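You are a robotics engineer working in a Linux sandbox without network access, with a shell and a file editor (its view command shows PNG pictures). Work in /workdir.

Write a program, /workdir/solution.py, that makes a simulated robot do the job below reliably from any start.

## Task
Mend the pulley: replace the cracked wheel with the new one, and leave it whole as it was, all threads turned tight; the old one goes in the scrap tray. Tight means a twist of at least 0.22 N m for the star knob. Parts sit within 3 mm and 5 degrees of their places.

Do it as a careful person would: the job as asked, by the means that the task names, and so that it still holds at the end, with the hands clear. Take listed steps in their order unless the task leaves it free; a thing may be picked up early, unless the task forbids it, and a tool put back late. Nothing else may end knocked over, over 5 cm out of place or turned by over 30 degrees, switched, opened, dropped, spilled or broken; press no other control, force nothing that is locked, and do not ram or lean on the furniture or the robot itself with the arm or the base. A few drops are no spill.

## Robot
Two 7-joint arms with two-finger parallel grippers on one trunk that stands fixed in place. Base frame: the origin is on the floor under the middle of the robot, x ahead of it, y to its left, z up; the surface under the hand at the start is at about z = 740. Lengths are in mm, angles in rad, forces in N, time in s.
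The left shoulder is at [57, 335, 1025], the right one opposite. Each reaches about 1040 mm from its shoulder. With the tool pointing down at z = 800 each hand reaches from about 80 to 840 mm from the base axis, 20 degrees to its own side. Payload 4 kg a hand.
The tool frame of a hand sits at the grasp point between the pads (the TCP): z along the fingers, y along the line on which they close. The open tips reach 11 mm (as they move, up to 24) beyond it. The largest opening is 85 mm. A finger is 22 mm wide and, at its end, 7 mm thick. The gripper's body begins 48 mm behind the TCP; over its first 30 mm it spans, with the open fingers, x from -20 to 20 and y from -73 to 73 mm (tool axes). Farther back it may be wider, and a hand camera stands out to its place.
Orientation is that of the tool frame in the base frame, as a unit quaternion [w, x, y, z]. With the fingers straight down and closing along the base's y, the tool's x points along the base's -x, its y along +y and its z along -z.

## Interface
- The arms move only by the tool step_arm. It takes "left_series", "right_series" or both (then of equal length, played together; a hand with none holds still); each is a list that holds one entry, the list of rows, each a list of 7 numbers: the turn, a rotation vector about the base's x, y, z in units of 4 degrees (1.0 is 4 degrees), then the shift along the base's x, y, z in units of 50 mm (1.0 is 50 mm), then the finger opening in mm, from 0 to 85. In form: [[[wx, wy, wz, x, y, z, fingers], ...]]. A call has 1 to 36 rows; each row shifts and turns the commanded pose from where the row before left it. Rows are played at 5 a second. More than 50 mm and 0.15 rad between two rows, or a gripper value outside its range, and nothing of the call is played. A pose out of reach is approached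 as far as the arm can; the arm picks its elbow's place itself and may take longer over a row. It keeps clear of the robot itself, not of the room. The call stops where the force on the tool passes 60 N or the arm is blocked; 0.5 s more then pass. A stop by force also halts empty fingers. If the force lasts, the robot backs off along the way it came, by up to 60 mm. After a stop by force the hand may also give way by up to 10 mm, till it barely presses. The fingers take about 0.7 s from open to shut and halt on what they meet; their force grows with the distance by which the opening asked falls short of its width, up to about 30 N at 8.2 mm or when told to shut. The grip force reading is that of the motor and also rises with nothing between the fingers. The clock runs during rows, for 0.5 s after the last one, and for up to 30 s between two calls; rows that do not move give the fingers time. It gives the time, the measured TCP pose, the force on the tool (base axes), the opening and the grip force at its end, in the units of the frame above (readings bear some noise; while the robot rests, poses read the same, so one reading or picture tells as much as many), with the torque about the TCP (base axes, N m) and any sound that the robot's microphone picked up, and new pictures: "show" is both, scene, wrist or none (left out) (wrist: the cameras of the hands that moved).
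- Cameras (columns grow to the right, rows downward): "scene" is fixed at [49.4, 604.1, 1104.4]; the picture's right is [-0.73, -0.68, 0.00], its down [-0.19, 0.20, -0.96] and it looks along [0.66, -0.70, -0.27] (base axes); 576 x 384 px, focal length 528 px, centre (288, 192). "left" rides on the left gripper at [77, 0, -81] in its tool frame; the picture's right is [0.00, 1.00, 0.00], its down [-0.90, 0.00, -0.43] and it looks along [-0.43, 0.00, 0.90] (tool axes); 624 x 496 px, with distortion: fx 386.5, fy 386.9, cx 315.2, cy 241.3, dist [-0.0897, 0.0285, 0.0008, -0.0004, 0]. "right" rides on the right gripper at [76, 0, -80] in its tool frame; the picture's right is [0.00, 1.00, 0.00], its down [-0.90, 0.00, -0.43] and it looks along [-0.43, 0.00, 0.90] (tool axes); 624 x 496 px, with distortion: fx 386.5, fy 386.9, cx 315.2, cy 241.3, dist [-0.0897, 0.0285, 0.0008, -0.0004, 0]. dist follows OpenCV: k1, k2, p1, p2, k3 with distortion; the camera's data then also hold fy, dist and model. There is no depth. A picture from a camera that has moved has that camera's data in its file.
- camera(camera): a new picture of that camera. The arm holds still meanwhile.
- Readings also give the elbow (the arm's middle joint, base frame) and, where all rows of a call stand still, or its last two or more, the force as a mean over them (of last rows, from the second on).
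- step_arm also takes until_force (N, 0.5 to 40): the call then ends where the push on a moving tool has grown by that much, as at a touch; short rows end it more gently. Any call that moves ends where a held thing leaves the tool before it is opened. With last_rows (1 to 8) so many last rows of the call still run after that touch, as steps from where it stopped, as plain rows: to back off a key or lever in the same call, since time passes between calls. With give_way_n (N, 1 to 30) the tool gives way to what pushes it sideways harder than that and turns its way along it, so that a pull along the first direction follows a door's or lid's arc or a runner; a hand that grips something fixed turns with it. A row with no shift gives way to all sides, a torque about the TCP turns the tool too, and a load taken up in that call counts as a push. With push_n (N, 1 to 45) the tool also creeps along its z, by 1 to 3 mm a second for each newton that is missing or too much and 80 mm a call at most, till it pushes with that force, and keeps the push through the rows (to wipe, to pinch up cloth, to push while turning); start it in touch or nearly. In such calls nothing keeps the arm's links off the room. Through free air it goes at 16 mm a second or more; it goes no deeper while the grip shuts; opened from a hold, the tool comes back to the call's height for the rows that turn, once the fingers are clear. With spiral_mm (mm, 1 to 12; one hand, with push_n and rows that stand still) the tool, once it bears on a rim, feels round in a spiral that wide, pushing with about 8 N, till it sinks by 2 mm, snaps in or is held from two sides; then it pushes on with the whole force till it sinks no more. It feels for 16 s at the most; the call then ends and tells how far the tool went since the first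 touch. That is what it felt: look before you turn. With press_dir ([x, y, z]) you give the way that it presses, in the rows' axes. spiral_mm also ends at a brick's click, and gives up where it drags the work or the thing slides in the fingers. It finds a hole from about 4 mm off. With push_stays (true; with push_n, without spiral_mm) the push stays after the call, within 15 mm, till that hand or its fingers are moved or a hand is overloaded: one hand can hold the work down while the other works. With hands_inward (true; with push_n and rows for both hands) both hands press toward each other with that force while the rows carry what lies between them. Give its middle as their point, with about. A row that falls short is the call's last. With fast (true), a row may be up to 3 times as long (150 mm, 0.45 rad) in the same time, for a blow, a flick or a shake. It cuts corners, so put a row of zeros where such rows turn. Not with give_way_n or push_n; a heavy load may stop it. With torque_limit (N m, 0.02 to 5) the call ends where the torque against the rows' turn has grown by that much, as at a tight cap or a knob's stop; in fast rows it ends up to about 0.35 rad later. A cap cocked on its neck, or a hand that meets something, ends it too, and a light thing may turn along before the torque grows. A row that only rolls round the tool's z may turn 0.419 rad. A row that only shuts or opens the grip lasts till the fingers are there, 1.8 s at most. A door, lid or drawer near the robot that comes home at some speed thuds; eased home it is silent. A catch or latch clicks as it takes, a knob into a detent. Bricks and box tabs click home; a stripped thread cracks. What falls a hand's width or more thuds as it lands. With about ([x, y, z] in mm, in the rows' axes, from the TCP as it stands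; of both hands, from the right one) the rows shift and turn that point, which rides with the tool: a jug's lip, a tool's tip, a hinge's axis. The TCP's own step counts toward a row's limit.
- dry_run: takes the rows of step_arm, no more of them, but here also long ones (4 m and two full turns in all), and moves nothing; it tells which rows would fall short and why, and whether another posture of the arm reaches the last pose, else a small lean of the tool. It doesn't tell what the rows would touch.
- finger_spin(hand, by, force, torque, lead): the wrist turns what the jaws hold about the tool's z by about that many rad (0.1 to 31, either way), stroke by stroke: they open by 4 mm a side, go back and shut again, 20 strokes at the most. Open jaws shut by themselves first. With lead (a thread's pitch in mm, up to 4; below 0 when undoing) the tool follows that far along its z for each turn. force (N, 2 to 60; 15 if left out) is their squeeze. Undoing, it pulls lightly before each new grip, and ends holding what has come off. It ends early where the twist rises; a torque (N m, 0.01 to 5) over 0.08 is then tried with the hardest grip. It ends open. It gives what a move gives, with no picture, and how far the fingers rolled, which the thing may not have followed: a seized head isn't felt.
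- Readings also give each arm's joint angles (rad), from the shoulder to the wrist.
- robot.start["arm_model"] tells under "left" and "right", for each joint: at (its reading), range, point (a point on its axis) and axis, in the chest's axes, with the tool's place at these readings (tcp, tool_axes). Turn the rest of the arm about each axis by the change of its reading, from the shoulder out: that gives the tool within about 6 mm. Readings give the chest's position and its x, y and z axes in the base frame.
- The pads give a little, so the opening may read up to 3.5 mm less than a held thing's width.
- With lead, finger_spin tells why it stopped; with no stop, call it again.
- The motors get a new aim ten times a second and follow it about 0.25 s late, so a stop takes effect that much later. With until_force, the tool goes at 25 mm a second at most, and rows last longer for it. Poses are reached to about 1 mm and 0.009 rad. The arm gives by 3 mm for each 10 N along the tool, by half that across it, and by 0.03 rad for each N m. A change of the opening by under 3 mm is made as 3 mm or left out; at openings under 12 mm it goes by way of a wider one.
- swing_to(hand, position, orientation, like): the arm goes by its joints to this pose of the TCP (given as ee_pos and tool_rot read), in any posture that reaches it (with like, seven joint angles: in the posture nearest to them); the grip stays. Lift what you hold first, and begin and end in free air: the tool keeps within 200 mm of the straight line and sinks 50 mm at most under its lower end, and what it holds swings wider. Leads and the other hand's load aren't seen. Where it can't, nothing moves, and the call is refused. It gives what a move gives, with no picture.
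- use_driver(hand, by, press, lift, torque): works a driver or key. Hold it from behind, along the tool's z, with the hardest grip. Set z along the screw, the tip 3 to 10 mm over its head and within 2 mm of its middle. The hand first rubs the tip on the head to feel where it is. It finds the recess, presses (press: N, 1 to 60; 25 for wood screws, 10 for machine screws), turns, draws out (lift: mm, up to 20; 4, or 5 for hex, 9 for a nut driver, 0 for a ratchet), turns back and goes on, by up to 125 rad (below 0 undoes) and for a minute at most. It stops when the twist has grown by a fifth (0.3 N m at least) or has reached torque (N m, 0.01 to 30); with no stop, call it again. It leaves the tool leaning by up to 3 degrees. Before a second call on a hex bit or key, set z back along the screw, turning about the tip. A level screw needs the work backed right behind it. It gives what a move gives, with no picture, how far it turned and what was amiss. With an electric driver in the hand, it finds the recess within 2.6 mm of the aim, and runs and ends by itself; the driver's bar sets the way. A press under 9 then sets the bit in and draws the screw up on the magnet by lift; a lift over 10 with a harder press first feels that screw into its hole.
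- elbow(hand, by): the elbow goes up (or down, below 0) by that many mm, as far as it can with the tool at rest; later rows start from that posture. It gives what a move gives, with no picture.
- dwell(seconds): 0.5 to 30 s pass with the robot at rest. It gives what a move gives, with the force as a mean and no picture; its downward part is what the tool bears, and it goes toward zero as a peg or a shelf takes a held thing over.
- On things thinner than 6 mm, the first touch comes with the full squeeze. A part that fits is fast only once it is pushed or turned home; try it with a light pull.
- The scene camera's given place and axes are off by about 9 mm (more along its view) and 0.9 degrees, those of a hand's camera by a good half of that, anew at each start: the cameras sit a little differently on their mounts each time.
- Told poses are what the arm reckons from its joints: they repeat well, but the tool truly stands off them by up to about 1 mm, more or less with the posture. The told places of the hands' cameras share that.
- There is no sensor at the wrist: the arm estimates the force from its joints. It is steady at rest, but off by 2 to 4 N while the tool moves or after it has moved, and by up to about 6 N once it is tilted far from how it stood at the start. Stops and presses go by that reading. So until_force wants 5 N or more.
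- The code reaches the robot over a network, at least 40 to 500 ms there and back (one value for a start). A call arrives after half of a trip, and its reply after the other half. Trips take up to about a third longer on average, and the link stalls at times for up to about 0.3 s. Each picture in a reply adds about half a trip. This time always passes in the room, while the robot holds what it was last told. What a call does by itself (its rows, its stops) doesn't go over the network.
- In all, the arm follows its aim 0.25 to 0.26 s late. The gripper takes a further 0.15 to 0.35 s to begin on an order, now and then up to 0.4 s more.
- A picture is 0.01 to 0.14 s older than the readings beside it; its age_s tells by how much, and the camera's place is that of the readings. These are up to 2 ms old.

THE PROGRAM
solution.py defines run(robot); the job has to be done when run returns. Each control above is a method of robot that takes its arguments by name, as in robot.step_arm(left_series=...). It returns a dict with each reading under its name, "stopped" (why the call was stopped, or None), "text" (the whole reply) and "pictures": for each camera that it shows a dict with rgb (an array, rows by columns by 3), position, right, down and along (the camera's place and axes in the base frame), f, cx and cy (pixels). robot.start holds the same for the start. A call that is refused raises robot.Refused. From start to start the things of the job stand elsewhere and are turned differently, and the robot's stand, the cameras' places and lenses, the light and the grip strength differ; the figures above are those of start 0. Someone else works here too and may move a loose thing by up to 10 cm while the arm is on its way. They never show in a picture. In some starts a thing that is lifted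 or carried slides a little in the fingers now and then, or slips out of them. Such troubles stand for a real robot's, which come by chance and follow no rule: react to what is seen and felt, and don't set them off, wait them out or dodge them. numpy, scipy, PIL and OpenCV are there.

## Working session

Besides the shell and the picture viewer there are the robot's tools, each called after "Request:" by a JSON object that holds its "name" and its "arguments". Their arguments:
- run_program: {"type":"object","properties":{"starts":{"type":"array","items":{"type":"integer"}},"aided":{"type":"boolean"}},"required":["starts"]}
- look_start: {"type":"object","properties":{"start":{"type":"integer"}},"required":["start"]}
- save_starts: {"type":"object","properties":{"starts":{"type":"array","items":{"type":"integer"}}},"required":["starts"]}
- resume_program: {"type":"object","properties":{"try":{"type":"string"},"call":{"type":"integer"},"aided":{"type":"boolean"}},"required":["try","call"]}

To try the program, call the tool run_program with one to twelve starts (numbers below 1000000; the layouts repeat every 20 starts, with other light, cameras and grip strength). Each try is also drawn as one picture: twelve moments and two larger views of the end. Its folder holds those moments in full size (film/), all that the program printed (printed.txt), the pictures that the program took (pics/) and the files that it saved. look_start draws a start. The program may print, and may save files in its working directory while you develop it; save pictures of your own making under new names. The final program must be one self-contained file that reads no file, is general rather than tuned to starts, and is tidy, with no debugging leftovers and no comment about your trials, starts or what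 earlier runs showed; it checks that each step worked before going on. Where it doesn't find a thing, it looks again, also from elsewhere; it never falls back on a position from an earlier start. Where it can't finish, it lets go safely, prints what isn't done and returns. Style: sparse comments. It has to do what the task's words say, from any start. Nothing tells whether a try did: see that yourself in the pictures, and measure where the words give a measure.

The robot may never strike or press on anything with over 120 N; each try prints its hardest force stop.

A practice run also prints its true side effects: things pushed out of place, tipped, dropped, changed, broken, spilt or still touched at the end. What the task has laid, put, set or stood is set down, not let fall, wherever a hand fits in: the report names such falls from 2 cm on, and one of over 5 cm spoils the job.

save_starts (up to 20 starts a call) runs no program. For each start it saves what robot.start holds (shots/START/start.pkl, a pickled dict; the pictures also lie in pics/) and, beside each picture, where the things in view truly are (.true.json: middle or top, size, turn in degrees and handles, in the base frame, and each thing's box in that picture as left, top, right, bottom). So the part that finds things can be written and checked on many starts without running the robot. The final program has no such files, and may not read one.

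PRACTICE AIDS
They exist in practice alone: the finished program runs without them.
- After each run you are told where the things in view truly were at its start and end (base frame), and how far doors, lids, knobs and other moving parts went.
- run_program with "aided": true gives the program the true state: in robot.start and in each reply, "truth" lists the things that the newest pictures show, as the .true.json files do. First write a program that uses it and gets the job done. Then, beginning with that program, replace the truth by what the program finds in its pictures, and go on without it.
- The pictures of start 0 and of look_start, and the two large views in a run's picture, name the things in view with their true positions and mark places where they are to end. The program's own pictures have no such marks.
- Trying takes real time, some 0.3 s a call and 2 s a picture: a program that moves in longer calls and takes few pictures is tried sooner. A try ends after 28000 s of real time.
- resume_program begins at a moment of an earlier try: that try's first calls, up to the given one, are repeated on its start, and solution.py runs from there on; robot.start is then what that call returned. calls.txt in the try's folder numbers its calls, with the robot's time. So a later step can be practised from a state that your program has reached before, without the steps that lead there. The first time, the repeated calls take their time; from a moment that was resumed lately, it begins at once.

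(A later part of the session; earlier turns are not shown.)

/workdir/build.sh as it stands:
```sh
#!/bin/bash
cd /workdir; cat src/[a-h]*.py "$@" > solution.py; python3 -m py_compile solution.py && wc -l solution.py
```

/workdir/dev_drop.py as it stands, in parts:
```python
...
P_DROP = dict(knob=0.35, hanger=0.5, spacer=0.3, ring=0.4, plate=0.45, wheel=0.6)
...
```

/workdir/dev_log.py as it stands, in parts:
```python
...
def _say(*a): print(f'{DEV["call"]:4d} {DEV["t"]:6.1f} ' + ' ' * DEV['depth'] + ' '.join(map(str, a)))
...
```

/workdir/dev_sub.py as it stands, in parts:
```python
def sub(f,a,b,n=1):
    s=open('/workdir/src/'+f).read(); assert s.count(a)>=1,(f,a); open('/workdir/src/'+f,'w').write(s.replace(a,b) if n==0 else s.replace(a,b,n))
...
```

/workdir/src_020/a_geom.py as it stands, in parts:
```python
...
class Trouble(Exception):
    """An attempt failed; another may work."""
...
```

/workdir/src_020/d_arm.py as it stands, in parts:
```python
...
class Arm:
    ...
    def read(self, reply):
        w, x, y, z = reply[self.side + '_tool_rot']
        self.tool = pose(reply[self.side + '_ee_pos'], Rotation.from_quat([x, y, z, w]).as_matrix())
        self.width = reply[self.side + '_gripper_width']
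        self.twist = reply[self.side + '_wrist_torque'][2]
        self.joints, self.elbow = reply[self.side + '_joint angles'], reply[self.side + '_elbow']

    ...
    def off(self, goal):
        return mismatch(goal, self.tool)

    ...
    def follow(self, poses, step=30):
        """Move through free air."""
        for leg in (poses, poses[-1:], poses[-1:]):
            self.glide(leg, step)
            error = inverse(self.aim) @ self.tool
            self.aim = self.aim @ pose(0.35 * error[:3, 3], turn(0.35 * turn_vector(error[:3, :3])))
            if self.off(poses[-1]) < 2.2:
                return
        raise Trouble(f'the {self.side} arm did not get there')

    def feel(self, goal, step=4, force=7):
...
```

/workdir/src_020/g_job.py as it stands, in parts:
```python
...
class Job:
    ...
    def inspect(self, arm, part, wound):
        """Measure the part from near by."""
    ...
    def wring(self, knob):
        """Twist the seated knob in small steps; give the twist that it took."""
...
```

View /workdir/view/a.png

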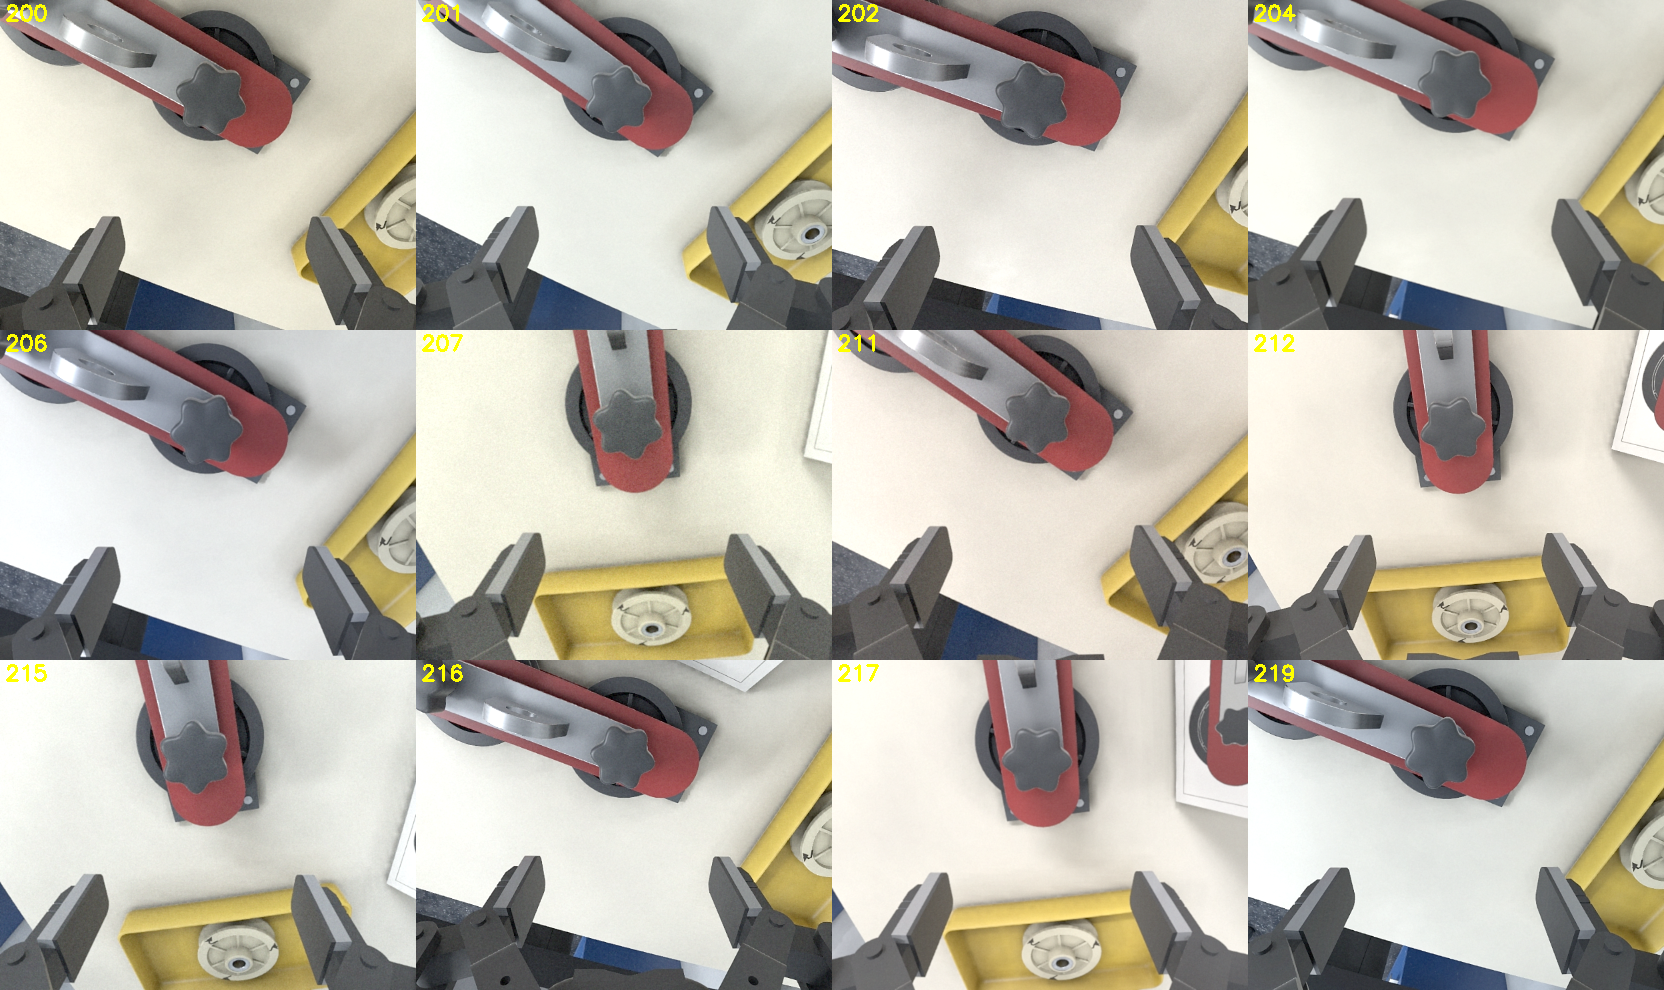

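```bash
cd /workdir && cat dev_drop.py; sed -n 78,140p dev_log.py; cat dev_l.py
```

```text
_rng = {}
_dropped = {}
def _hook(robot, name, k):
    job = DEV['job']; arm = job.arms[0]
    if 'r' not in _rng: _rng['r'] = np.random.default_rng(int(np.asarray(robot.start['pictures']['left']['rgb'], np.int64).sum()))
    rng = _rng['r']; key = arm.side + '_series'
    if name == 'step_arm' and arm.load and list(k) == [key] and len(k[key][0]) >= 5:
        tag = (id(arm.load), job.bench.new.mounted); n = _dropped.get(tag, 0); _dropped[tag] = n + 1
        if rng.random() < (P_DROP.get(arm.load.kind, 0.5) if n == 0 else 0.1):
            rows = [list(r) for r in k[key][0]]; at = int(rng.integers(0, len(rows) - 1))
            for r in rows[at:]: r[6] = arm.width + 10
            _say('FORCED DROP', _fmt(arm.load), at, len(rows))
            r = robot.step_arm(**{key: [rows[:at + 2]]})
            r = dict(robot.step_arm(**{key: [[[0, 0, 0, 0, 0, 0, rows[-1][6]]] * 2]}))
            r['stopped'] = 'the held thing left the tool'
            return r
    return getattr(robot, name)(**k)
P_DROP = dict(knob=0.35, hanger=0.5, spacer=0.3, ring=0.4, plate=0.45, wheel=0.6)
DEV['hook'] = _hook
                    if 'centre' in x: DEV['truth'].setdefault(x['name'], []).append(x)
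            if name == 'elbow': _say('TUCK', k['hand'], r[k['hand'] + '_elbow'], r['stopped'] or '')
            if name == 'step_arm':
                side = 'left' if 'left_series' in k else 'right'
                opts = {a: b for a, b in k.items() if 'series' not in a}
                print(DEV['call'], r['time'], side, len(k[side + '_series'][0]), opts, r[side + '_ee_pos'], 'f', r[side + '_wrist_force'], 'tq', r[side + '_wrist_torque'],
                      'w', r[side + '_gripper_width'], r[side + '_grasp_force'], 'q', r[side + '_joint angles'], 'el', r[side + '_elbow'], (r['stopped'] or '')[:90], file=s.raw)
                extra = [l for l in r['text'].split('\n') if not l.startswith(('left', 'right', 'chest', 'time', 'stops so')) and 'as much as was asked' not in l]
                if extra: _say('  |', ' | '.join(extra)[:260])
            return r
        return f
_run = run
def run(robot):
    out = sys.stdout; sys.stdout = open('log.txt', 'w', buffering=1)
    try: _run(_Robot(robot))
    except Exception: traceback.print_exc(file=sys.stdout); print('CRASH', file=out)
    _say('END', f'rt {time.time()-DEV["t0"]:.0f} cpu {time.process_time():.0f}')
    sys.stdout = out
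    print(''.join(l for l in open('log.txt') if not l[:4].strip().isdigit())[-200:])
import sys,re
# usage: dev_l.py log from to [regex-to-keep]
a,b=int(sys.argv[2]),int(sys.argv[3]); keep=sys.argv[4] if len(sys.argv)>4 else '.'
n=0;inspot=False
for l in open(f'/workdir/runs/{sys.argv[1]}/log.txt'):
    if l[:4].strip().isdigit(): n=int(l[:4]); l=l[:5]+l[12:].lstrip()
    if ' spot(' in l: inspot=True; sc=[]; continue
    if inspot and 'measure(' in l: sc.append(re.search(r'= (\S+)',l)[1]); continue
    if 'spot =' in l: inspot=False; l=l.rstrip()+' scores '+','.join(sorted(sc)[::-1][:6])+'\n'
    if a<=n<=b and re.search(keep,l):
        l=re.sub(r' rt \d+ cpu \d+','',l); l=re.sub(r'\.0\b','',l); l=re.sub(r' +',' ',l).replace(', ',',').replace('measure','m').replace('; the commanded pose is now the measured one','')
        l=re.sub(r'feel\(\[(\S+) (\S+) (\S+) [^]]*\](,\d+)?\) = (\S+) \[(\S+) (\S+) (\S+) .*',lambda m:'feel z%s short %s at z%s dxy %.1f %.1f'%(m[3],m[5],m[8],float(m[6])-float(m[1]),float(m[7])-float(m[2])),l)
        print(l.rstrip()[:200])
```

```bash
cd /workdir && cat > dev_recheck.py <<'E'

_steps = Job.steps
def _steps2(self):
    yield from _steps(self)
    for knob in self.bench.knobs[::-1]:
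        def again(knob): _say('RECHECK'); self.wring(knob); self.inspect(self.arms[0], knob, 0); return True
        yield 'recheck', again, knob
Job.steps = _steps2
E
./build.sh dev_log.py dev_recheck.py
```

```text
1727 solution.py
```

Request:
{"name": "run_program", "arguments": {"starts": [217,206], "aided": true}}

```text
start 217: the program ran to its end; ended at 1618 s after 828 calls; force stops 0; side effects: none; picture: runs/021_start217/film.png
truly, at the start (base frame, mm): side plate middle [695.0, 40.0, 796.0], turned -90.0 degrees; hanger middle [695.0, 40.0, 824.0], turned -90.0 degrees; wheel middle [695.0, 98.0, 764.0], turned -90.0 degrees; spacer middle [695.0, 98.0, 798.0], turned -90.0 degrees; wheel middle [691.0, 290.0, 756.0], turned -6.0 degrees; spacer middle [695.0, -18.0, 798.0], turned -90.0 degrees; star knob middle [695.0, 98.0, 819.0], turned -90.0 degrees; star knob middle [695.0, -18.0, 819.0], turned -90.0 degrees; cracked wheel middle [695.0, -18.0, 764.0], turned -90.0 degrees; scrap tray top [690.0, -250.0, 744.0], turned -90.0 degrees; locking comb middle [610.0, 495.0, 763.0], turned 0.0 degrees; pulley frame middle [695.0, 40.0, 780.0], turned -90.0 degrees; scrap tray middle [690.0, -250.0, 757.0], turned -90.0 degrees
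truly, at the end (base frame, mm): side plate middle [695.0, 41.0, 796.0], turned -90.0 degrees; hanger middle [695.0, 40.0, 824.0], turned -90.0 degrees; wheel middle [696.0, 98.0, 764.0], turned -91.0 degrees; spacer middle [696.0, 98.0, 798.0], turned -93.0 degrees; wheel middle [694.0, -18.0, 764.0], turned 36.0 degrees; star knob middle [696.0, 98.0, 819.0], turned -124.0 degrees; star knob middle [694.0, -18.0, 818.0], turned 117.0 degrees; cracked wheel middle [691.0, -250.0, 760.0], turned -90.0 degrees; locking comb middle [610.0, 495.0, 763.0], turned 0.0 degrees; scrap tray middle [690.0, -250.0, 757.0], turned -90.0 degrees
Trying again: something is in the way of the fingers.

start 206: the program ran to its end; ended at 1653 s after 778 calls; force stops 0; side effects: none; picture: runs/021_start206/film.png
truly, at the start (base frame, mm): side plate middle [595.0, 90.0, 796.0], turned -90.0 degrees; hanger middle [595.0, 90.0, 824.0], turned -90.0 degrees; wheel middle [595.0, 148.0, 764.0], turned -90.0 degrees; spacer middle [595.0, 148.0, 798.0], turned -90.0 degrees; wheel middle [623.0, 401.0, 756.0], turned -134.0 degrees; spacer middle [595.0, 32.0, 798.0], turned -90.0 degrees; star knob middle [595.0, 148.0, 819.0], turned -90.0 degrees; star knob middle [595.0, 32.0, 819.0], turned -90.0 degrees; cracked wheel middle [595.0, 32.0, 764.0], turned -90.0 degrees; scrap tray top [590.0, -200.0, 744.0], turned -90.0 degrees; scrap tray middle [590.0, -200.0, 757.0], turned -90.0 degrees; locking comb middle [510.0, 545.0, 763.0], turned 0.0 degrees; pulley frame middle [595.0, 90.0, 780.0], turned -90.0 degrees
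truly, at the end (base frame, mm): side plate middle [595.0, 90.0, 796.0], turned -91.0 degrees; hanger middle [595.0, 90.0, 824.0], turned -90.0 degrees; wheel middle [596.0, 149.0, 764.0], turned -90.0 degrees; spacer middle [595.0, 149.0, 798.0], turned -106.0 degrees; wheel middle [594.0, 33.0, 764.0], turned -123.0 degrees; star knob middle [595.0, 148.0, 819.0], turned -129.0 degrees; star knob middle [594.0, 32.0, 818.0], turned -152.0 degrees; cracked wheel middle [590.0, -200.0, 760.0], turned -89.0 degrees; locking comb middle [510.0, 545.0, 763.0], turned 0.0 degrees; scrap tray middle [590.0, -200.0, 757.0], turned -90.0 degrees; pulley frame middle [595.0, 90.0, 780.0], turned -91.0 degrees
Trying again: the left arm did not get there.
```

```bash
cd /workdir && cp solution_020.py solution.py; for r in 021_start217 021_start206; do echo == $r; grep -B9 -A4 "Trying again" runs/$r/log.txt | cut -c1-230; grep -n "wring =\|RECHECK" runs/$r/log.txt | cut -c1-100; sed -n '/put_on_knob/,$p' runs/$r/log.txt | grep "measure(<star" | cut -c1-170; done
```

```text
== 021_start217
 407  833.7  measure(<thrust ringA>, (#84,#85)) = 0.54 [694.3 -19.7 780.2 h-92.2 t0.0] TRUE [694.0, -19.0, 784.0] h-84.0 t0 err [ 0.3 -0.7  0.7]
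 407  833.7 bring = True 
 407  833.7 bring(<side plate>, seated, <frame>) rt 1315 cpu 27
 407  833.7  plan(<side plate>, <frame>) = plan(left [590.6 39.5 769.0 h-89.5 t180.0] w-61 -> [694.8 38.5 818.6 h-89.9 t180.0] w-65 True) 
 414  847.4  measure_pulley((#86,#87)) = 0.80 [694.7 39.3 740.2 h-89.4 t0.0] TRUE [694.0, 40.0, 780.0] h-90.0 t0 err [ 0.7 -0.7 -0.3]
 420  854.4  measure(<side plate>, (#88,#89)) = 0.80 [590.5 39.3 739.9 h-89.5 t0.0] TRUE [590.0, 40.0, 746.0] h-90.0 t0 err [ 0.5 -0.7 -0.1]
 420  854.4  plan(<side plate>, <frame>) = plan(left [590.5 39.3 769.0 h-89.5 t180.0] w-61 -> [694.7 39.3 819.3 h-89.4 t180.0] w-65 True) 
 420  854.4  pick(<side plate>, plan(left [590.5 39.3 769.0 h-89.5 t180.0] w-61 -> [694.7 39.3 819.3 h-89.4 t180.0] w-65 True)) rt 1331 cpu 28
 423  861.9   feel([590.5 39.3 769.0 h-89.5 t180.0]) = 6.89 [591.0 39.3 775.9 h-89.6 t179.4]
Trying again: something is in the way of the fingers.
 423  861.9 withdraw() rt 1337 cpu 28
 424  863.8 look_about([591.1  38.9 889.9]) rt 1339 cpu 28
 436  884.4 look_about = (#90,#91,#92,#93) 
 436  884.4 AUDIT lost <side plate> (#90,#91,#92,#93) [590.5 39.3 739.9 h-89.5 t0.0] TRUE [604.0, 12.0, 746.0] h-90.0 t0 err [-13.5  27.3  -0.1]
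302: 657 1295.6  wring = 0.71 
338: 751 1513.6  wring = 0.43 
346: 754 1518.0 RECHECK
351: 784 1557.8 wring = 0.24 
354: 790 1563.9 RECHECK
359: 820 1604.6 wring = 0.34 
 585 1112.5   measure(<star knobB>, (#130,#131)) = 0.75 [620.5 219.6 740.3 h-63.0 t0.0] TRUE [620.0, 220.0, 752.0] h-93.0 t0 err [ 0.5 -0.4  0.3]
 602 1137.7   measure(<star knobB>, (#133,#134)) = 0.72 [694.6 97.3 815.8 h-63.0 t0.0] TRUE [694.0, 98.0, 828.0] h-93.0 t0 err [ 0.6 -0.7 -0.2]
 608 1149.5   measure(<star knobB>, (#135,#136)) = 0.63 [694.2 97.7 816.6 h-62.9 t0.0] TRUE [694.0, 98.0, 828.0] h-93.0 t0 err [ 0.2 -0.3  0.6]
 628 1229.4   measure(<star knobB>, (#137,#138)) = 0.71 [693.8 98.0 811.1 h-83.1 t0.0] TRUE [694.0, 98.0, 822.0] h-53.0 t0 err [-0.2  0.   1.1]
 643 1276.4   measure(<star knobB>, (#139,#140)) = 0.63 [694.3 97.7 806.9 h-92.0 t0.0] TRUE [694.0, 98.0, 819.0] h-122.0 t0 err [ 0.3 -0.3 -0.1]
 670 1316.5   measure(<star knobA>, (#143,#144)) = 0.77 [620.6 -140.1 739.7 h-35.8 t0.0] TRUE [621.0, -139.0, 752.0] h175.0 t0 err [-0.4 -1.1 -0.3]
 687 1342.7   measure(<star knobA>, (#146,#147)) = 0.57 [694.4 -18.4 816.2 h-32.6 t0.0] TRUE [694.0, -18.0, 828.0] h178.0 t0 err [ 0.4 -0.4  0.2]
 693 1351.4   measure(<star knobA>, (#148,#149)) = 0.55 [693.6 -18.6 816.1 h-32.8 t0.0] TRUE [694.0, -18.0, 828.0] h178.0 t0 err [-0.4 -0.6  0.1]
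 713 1437.3   measure(<star knobA>, (#150,#151)) = 0.57 [693.9 -18.6 809.8 h-52.5 t0.0] TRUE [694.0, -18.0, 822.0] h-141.0 t0 err [-0.1 -0.6 -0.2]
 728 1486.7   measure(<star knobA>, (#152,#153)) = 0.60 [694.2 -18.5 806.2 h-49.1 t0.0] TRUE [694.0, -18.0, 819.0] h161.0 t0 err [ 0.2 -0.5 -0.8]
 761 1530.7  measure(<star knobB>, (#155,#156)) = 0.66 [695.0 98.4 807.5 h-92.9 t0.0] TRUE [695.0, 98.0, 819.0] h-123.0 t0 err [0.  0.4 0.5]
 790 1563.9 measure(<star knobB>, (#157,#158)) = 0.63 [695.5 98.2 806.5 h-93.7 t0.0] TRUE [695.0, 98.0, 819.0] h-124.0 t0 err [ 0.5  0.2 -0.5]
 797 1577.4  measure(<star knobA>, (#159,#160)) = 0.58 [694.9 -17.9 807.4 h-86.6 t0.0] TRUE [694.0, -18.0, 818.0] h124.0 t0 err [0.9 0.1 1.4]
 826 1610.9 measure(<star knobA>, (#161,#162)) = 0.60 [694.8 -18.6 806.9 h-93.4 t0.0] TRUE [694.0, -18.0, 818.0] h117.0 t0 err [ 0.8 -0.6  0.9]
== 021_start206
 497 1044.9  measure_pulley((#107,#108)) = 0.93 [593.7 90.5 739.8 h-89.7 t0.0] TRUE [594.0, 90.0, 780.0] h-90.0 t0 err [-0.3  0.5 -0.7]
 503 1053.9  measure(<hanger>, (#109,#110)) = 0.64 [415.7 88.6 738.6 h-89.8 t0.0] TRUE [417.0, 89.0, 761.0] h-90.0 t0 err [-1.3 -0.4 -1.4]
 503 1053.9  plan(<hanger>, <frame>) = plan(left [415.7 88.6 771.3 h90.2 t180.0] w124 -> [593.7 90.5 835.5 h90.3 t180.0] w114 True) 
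 503 1053.9  pick(<hanger>, plan(left [415.7 88.6 771.3 h90.2 t180.0] w124 -> [593.7 90.5 835.5 h90.3 t180.0] w114 True)) rt 1502 cpu 31
 505 1060.0   feel([415.7 88.6 771.3 h90.2 t180.0]) = 0 [415.6 89.1 770.4 h90.3 t179.8]
 507 1063.6   feel([415.7 88.6 783.3 h90.2 t180.0]) = 0 [415.3 88.6 782.7 h90.3 t180.0]
 507 1063.6  thread_on(left, [593.7 90.5 802.8 h-89.7 t0.0]) rt 1510 cpu 31
 510 1068.4   inspect_load(left) = True held [ 0.42 -0.08 30.21] ax [-0.55  0.  ] [592.7 91.5 829.4 h-89.6 t0.6] TRUE [593.0, 91.0, 850.0] h-90.0 t0 err [-0.3  0.3  0.4]
 513 1074.9   feel([593.9 90.3 829.0 h90.2 t179.5], 3) = 0 [594.5 90.0 833.1 h90.3 t179.6]
Trying again: the left arm did not get there.
 517 1081.8 withdraw() rt 1552 cpu 31
 518 1083.3 look_about([594.6  39.9 889.2]) rt 1553 cpu 31
 530 1104.5 look_about = (#112,#113,#114,#115) 
 530 1104.5 bring(<hanger>, seated, <frame>) rt 1569 cpu 32
287: 623 1329.2  wring = 0.30 
323: 711 1545.8  wring = 0.60 
331: 715 1555.1 RECHECK
336: 739 1593.6 wring = 0.65 
339: 745 1601.0 RECHECK
344: 770 1638.0 wring = 0.46 
 542 1122.8   measure(<star knobB>, (#118,#119)) = 0.78 [520.9 269.6 740.0 h-126.2 t0.0] TRUE [522.0, 270.0, 752.0] h-96.0 t0 err [-1.1 -0.4  0. ]
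 558 1151.2   measure(<star knobB>, (#121,#122)) = 0.66 [593.5 148.2 815.4 h-127.4 t0.0] TRUE [594.0, 148.0, 828.0] h-97.0 t0 err [-0.5  0.2 -0.6]
 564 1165.7   measure(<star knobB>, (#123,#124)) = 0.67 [593.3 148.5 816.2 h-127.3 t0.0] TRUE [594.0, 148.0, 828.0] h-97.0 t0 err [-0.7  0.5  0.2]
 585 1249.1   measure(<star knobB>, (#125,#126)) = 0.64 [593.2 149.1 810.4 h-145.1 t0.0] TRUE [594.0, 148.0, 822.0] h-55.0 t0 err [-0.8  1.1  0.4]
 600 1296.5   measure(<star knobB>, (#127,#128)) = 0.58 [593.3 148.5 805.8 h-154.2 t0.0] TRUE [594.0, 149.0, 819.0] h-125.0 t0 err [-0.7 -0.5 -1.2]
 635 1346.4   measure(<star knobA>, (#131,#132)) = 0.77 [521.5 -89.3 740.6 h-68.3 t0.0] TRUE [522.0, -89.0, 752.0] h-98.0 t0 err [-0.5 -0.3  0.6]
 653 1377.1   measure(<star knobA>, (#134,#135)) = 0.65 [594.1 32.5 815.6 h-57.4 t0.0] TRUE [595.0, 32.0, 828.0] h-87.0 t0 err [-0.9  0.5 -0.4]
 659 1390.0   measure(<star knobA>, (#136,#137)) = 0.63 [594.0 33.2 815.7 h-56.8 t0.0] TRUE [595.0, 32.0, 828.0] h-87.0 t0 err [-1.   1.2 -0.3]
 679 1468.3   measure(<star knobA>, (#138,#139)) = 0.63 [593.9 33.4 809.9 h-76.2 t0.0] TRUE [594.0, 33.0, 822.0] h-46.0 t0 err [-0.1  0.4 -0.1]
 694 1519.7   measure(<star knobA>, (#140,#141)) = 0.63 [593.5 32.8 805.0 h-45.3 t0.0] TRUE [595.0, 33.0, 818.0] h-136.0 t0 err [-1.5 -0.2 -1. ]
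 722 1568.6  measure(<star knobB>, (#143,#144)) = 0.61 [594.5 148.5 805.9 h-157.4 t0.0] TRUE [596.0, 148.0, 819.0] h-128.0 t0 err [-1.5  0.5 -1.1]
 745 1601.0 measure(<star knobB>, (#145,#146)) = 0.62 [595.1 148.7 806.9 h-158.9 t0.0] TRUE [595.0, 148.0, 819.0] h-129.0 t0 err [ 0.1  0.7 -0.1]
 751 1610.1  measure(<star knobA>, (#147,#148)) = 0.64 [594.2 33.0 806.9 h-55.2 t0.0] TRUE [594.0, 32.0, 818.0] h-146.0 t0 err [0.2 1.  0.9]
 776 1645.6 measure(<star knobA>, (#149,#150)) = 0.68 [594.4 32.5 807.2 h-61.7 t0.0] TRUE [594.0, 32.0, 818.0] h-152.0 t0 err [0.4 0.5 1.2]
```

```bash
cd /workdir && cat > dev_tq.py <<'E'
import sys,re
for run in sys.argv[1:]:
    log=open(f'runs/{run}/log.txt').read(); n0=int(re.search(r'\n *(\d+) +\S+ +put_on_knob',log)[1]); print('==',run)
    ev={}
    for l in log.split('\n'):
        m=re.search(r'^ *(\d+).* measure\(<star knob(.).*TRUE \[.*, (\d+)\.0\] h(\S+)',l)
        if m: ev[int(m[1])]=f'\n{m[2]} z{m[3]} h{m[4]}:'
    for l in open(f'runs/{run}/raw.txt'):
        m=re.match(r'(\d+) \S+ (\w+) (\d+) (\{.*?\}) \[(.*?)\] f \[(.*?)\] tq \[(.*?)\] w (\S+) (\S+) q \[(.*?)\] el \[.*?\] ?(.*)',l)
        n=int(m[1]); w=float(m[8])
        if 'torque' in m[4]: ev[n]=f'S({m[7].split(",")[2].strip()},w{w}{"!" if m[11] else ""})'
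        elif m[3]=='1' and 28<w<60: ev[n]=(f'{m[7].split(",")[2].strip()}/{w}' if w<38 else f'o{m[7].split(",")[2].strip()}')
    print(' '.join(ev[k] for k in sorted(ev) if k>n0))
E
python3 dev_tq.py 021_start217 021_start206 | grep -v "z752\|z828" | cut -c1-400
```

```text
== 021_start217

B z822 h-53.0: 0.02/34.6 S(0.13,w34.6) S(0.01,w34.6) S(-0.45,w34.3!) o0.0 
B z819 h-122.0: 0.15/33.9 o0.0 o-0.05 o-0.13 o-0.1 o-0.11 o-0.07 -0.12/34.3 0.22/34.3 0.57/33.6 0.67/33.9 o0.07 
A z822 h-141.0: 0.03/34.6 S(-0.04,w34.6) S(-0.07,w33.9) S(-0.32,w34.6!) o-0.16 
A z819 h161.0: -0.26/33.6 o0.02 o-0.22 o-0.1 o-0.12 o-0.2 o-0.2 -0.22/34.6 -0.04/34.6 0.14/34.6 0.34/34.6 0.14/34.3 0.11/33.9 0.09/33.9 0.15/33.9 0.13/33.9 0.31/33.9 0.22/33.9 0.27/33.6 0.5/33.6 o-0.09 
B z819 h-123.0: -0.1/33.9 o0.07 o0.21 o0.02 o0.07 o0.16 o0.04 0.06/34.6 0.24/34.3 0.42/33.9 0.73/33.9 0.55/34.3 0.48/34.6 0.37/34.6 0.24/34.6 0.13/34.3 0.12/33.9 0.6/33.9 0.69/34.3 0.29/34.6 o-0.37 
B z819 h-124.0: 
A z818 h124.0: -0.05/34.3 o-0.05 o0.05 o-0.12 o0.01 o-0.17 o-0.15 -0.05/34.6 0.4/34.6 0.35/34.6 0.06/34.3 -0.08/33.9 0.44/33.9 0.39/33.9 0.52/33.9 0.29/34.3 0.24/34.6 0.26/34.6 0.16/34.6 0.13/34.6 o-0.1 
A z818 h117.0:
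== 021_start206

B z822 h-55.0: 0.07/34.6 S(0.1,w34.6) S(0.16,w34.6) S(-0.09,w34.0!) o0.05 
B z819 h-125.0: 0.09/34.0 o0.1 o0.06 o0.19 o0.09 o0.12 o0.04 0.0/34.6 0.29/34.6 0.26/34.3 0.46/33.7 0.58/34.0 0.75/34.3 0.54/34.6 0.47/34.6 0.45/34.6 0.39/34.6 0.08/34.3 0.38/34.0 0.65/34.0 o0.03 
A z822 h-46.0: 0.03/34.6 S(0.21,w34.6) S(0.09,w34.0) S(-0.29,w33.7!) o0.03 
A z818 h-136.0: 0.33/34.0 o0.16 o0.15 o0.05 o0.12 o0.06 o0.12 0.11/34.6 0.24/34.6 0.25/34.3 0.32/34.0 0.66/33.7 0.68/34.0 0.77/34.0 o0.13 
B z819 h-128.0: 0.01/34.3 o0.03 o0.1 o0.05 o0.01 o-0.02 o0.06 -0.08/34.6 0.35/34.6 0.34/34.3 0.16/34.0 0.72/33.7 0.76/34.3 0.58/34.6 o-0.01 
B z819 h-129.0: 
A z818 h-146.0: 0.21/34.6 o0.16 o0.19 o0.1 o0.2 o0.05 o0.18 -0.06/34.6 0.49/34.6 0.48/34.6 0.48/34.6 0.37/34.3 0.27/34.0 0.59/34.0 0.9/34.0 0.64/34.0 o0.09 
A z818 h-152.0:
```

```bash
cd /workdir; cmp solution.py solution_020.py && echo same; awk '$1>=512 && $1<=519' runs/021_start206/raw.txt | cut -c1-260; python3 dev_l.py 021_start206 512 545 | head -20; grep -c "did not get there" runs/01[69]*/log.txt | grep -v ":0"
```

```text
same
512 1073.5 left 10 {'until_force': 7} [594.4, 89.5, 833.2] f [2.1, 0.8, -0.5] tq [-0.17, 0.32, -0.01] w 7.9 36.2 q [0.869, 1.014, 0.981, 1.286, -0.841, 1.264, -1.45] el [297.8, 60.0, 1243.0] stopped in row 10 (left hand): the force on the tool changed by as mu
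513 1074.9 left 2 {'until_force': 7} [594.5, 90.0, 833.1] f [0.3, -0.5, 4.3] tq [0.1, 0.21, 0.06] w 7.9 37.6 q [0.871, 1.012, 0.981, 1.288, -0.841, 1.26, -1.45] el [297.8, 60.0, 1243.0] 
514 1077.3 left 1 {} [594.6, 90.0, 833.2] f [-0.3, -2.1, -0.3] tq [0.29, -0.06, 0.06] w 21.4 0.0 q [0.869, 1.012, 0.981, 1.286, -0.84, 1.262, -1.45] el [297.8, 60.0, 1243.0] 
515 1079.5 left 6 {} [594.0, 40.3, 885.6] f [-0.3, 0.5, -3.0] tq [-0.18, -0.2, 0.07] w 85.1 0.1 q [0.897, 0.983, 0.976, 1.11, -0.775, 1.401, -1.546] el [286.9, 59.2, 1254.0] 
516 1080.6 left 1 {} [594.0, 40.7, 886.9] f [0.4, -0.2, -2.7] tq [-0.05, -0.03, 0.07] w 85.1 0.0 q [0.897, 0.981, 0.976, 1.11, -0.775, 1.401, -1.546] el [286.1, 58.9, 1254.0] 
517 1081.8 left 1 {} [594.5, 40.2, 886.9] f [0.0, -1.6, -2.2] tq [0.13, -0.11, -0.01] w 85.1 0.1 q [0.895, 0.983, 0.976, 1.107, -0.775, 1.403, -1.548] el [287.1, 58.9, 1254.3] 
518 1083.3 left 3 {} [594.6, 39.9, 889.2] f [0.9, 1.4, -2.1] tq [-0.28, -0.01, 0.07] w 85.1 0.0 q [0.895, 0.979, 0.976, 1.103, -0.771, 1.408, -1.55] el [287.0, 60.1, 1255.0] 
519 1085.3 left 5 {} [594.2, 39.5, 929.1] f [0.4, -0.8, -2.1] tq [0.09, -0.03, 0.08] w 85.1 0.1 q [0.92, 0.963, 1.079, 1.052, -0.808, 1.508, -1.904] el [277.9, 57.9, 1259.8] 
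 513 feel z829 short 0 at z833.1 dxy 0.6 -0.3
Trying again: the left arm did not get there.
 517 withdraw()
 518 look_about([594.6 39.9 889.2])
 530 look_about = (#112,#113,#114,#115)
 530 bring(<hanger>,seated,<frame>)
 530 bring = True
 530 put_on_knob(<star knobB>)
 530 bring(<star knobB>,seated,<frame>)
 530 plan(<star knobB>,<frame>) = plan(left [520.9 269.9 771.5 h-133.3 t180] w-126 -> [593.4 148.5 846.7 h-134.7 t180] w-116 True)
 536 m_pulley((#116,#117)) = 0.86 [593.8 90.2 740 h-89.7 t0] TRUE [595,90,780] h-90 t0 err [-1.2 0.2 -0.5]
 542 m(<star knobB>,(#118,#119)) = 0.78 [520.9 269.6 740 h-126.2 t0] TRUE [522,270,752] h-96 t0 err [-1.1 -0.4 0. ]
 542 plan(<star knobB>,<frame>) = plan(left [520.9 269.6 771 h-133.1 t180] w-126 -> [593.5 148.2 846.9 h-134.7 t180] w-116 True)
 542 pick(<star knobB>,plan(left [520.9 269.6 771 h-133.1 t180] w-126 -> [593.5 148.2 846.9 h-134.7 t180] w-116 True))
 544 feel z771 short 0 at z770.1 dxy -0.1 0.6
runs/016_start44/log.txt:16
```

```bash
cd /workdir && python3 - <<'E'
exec(open('dev_sub.py').read())
sub('d_arm.py',"""                return
        raise Trouble(f'the {self.side} arm did not get there')""","""                break
        if self.off(poses[-1]) > 4:
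            raise Trouble(f'the {self.side} arm did not get there')""")
E
cat > dev_short.py <<'E'

P_DROP.update(knob=0.4, hanger=0.85)
_steps = Job.steps
def _steps2(self):
    for step in _steps(self):
        if 'knob' in step[0] or 'hanger' in step[0] or 'find' in step[0]:
            yield (step[0], self.bring, step[2], self.seated, self.bench.frame) if 'tighten' in step[0] else step
Job.steps = _steps2
E
./build.sh dev_log.py dev_drop.py dev_short.py
```

```text
1748 solution.py
```

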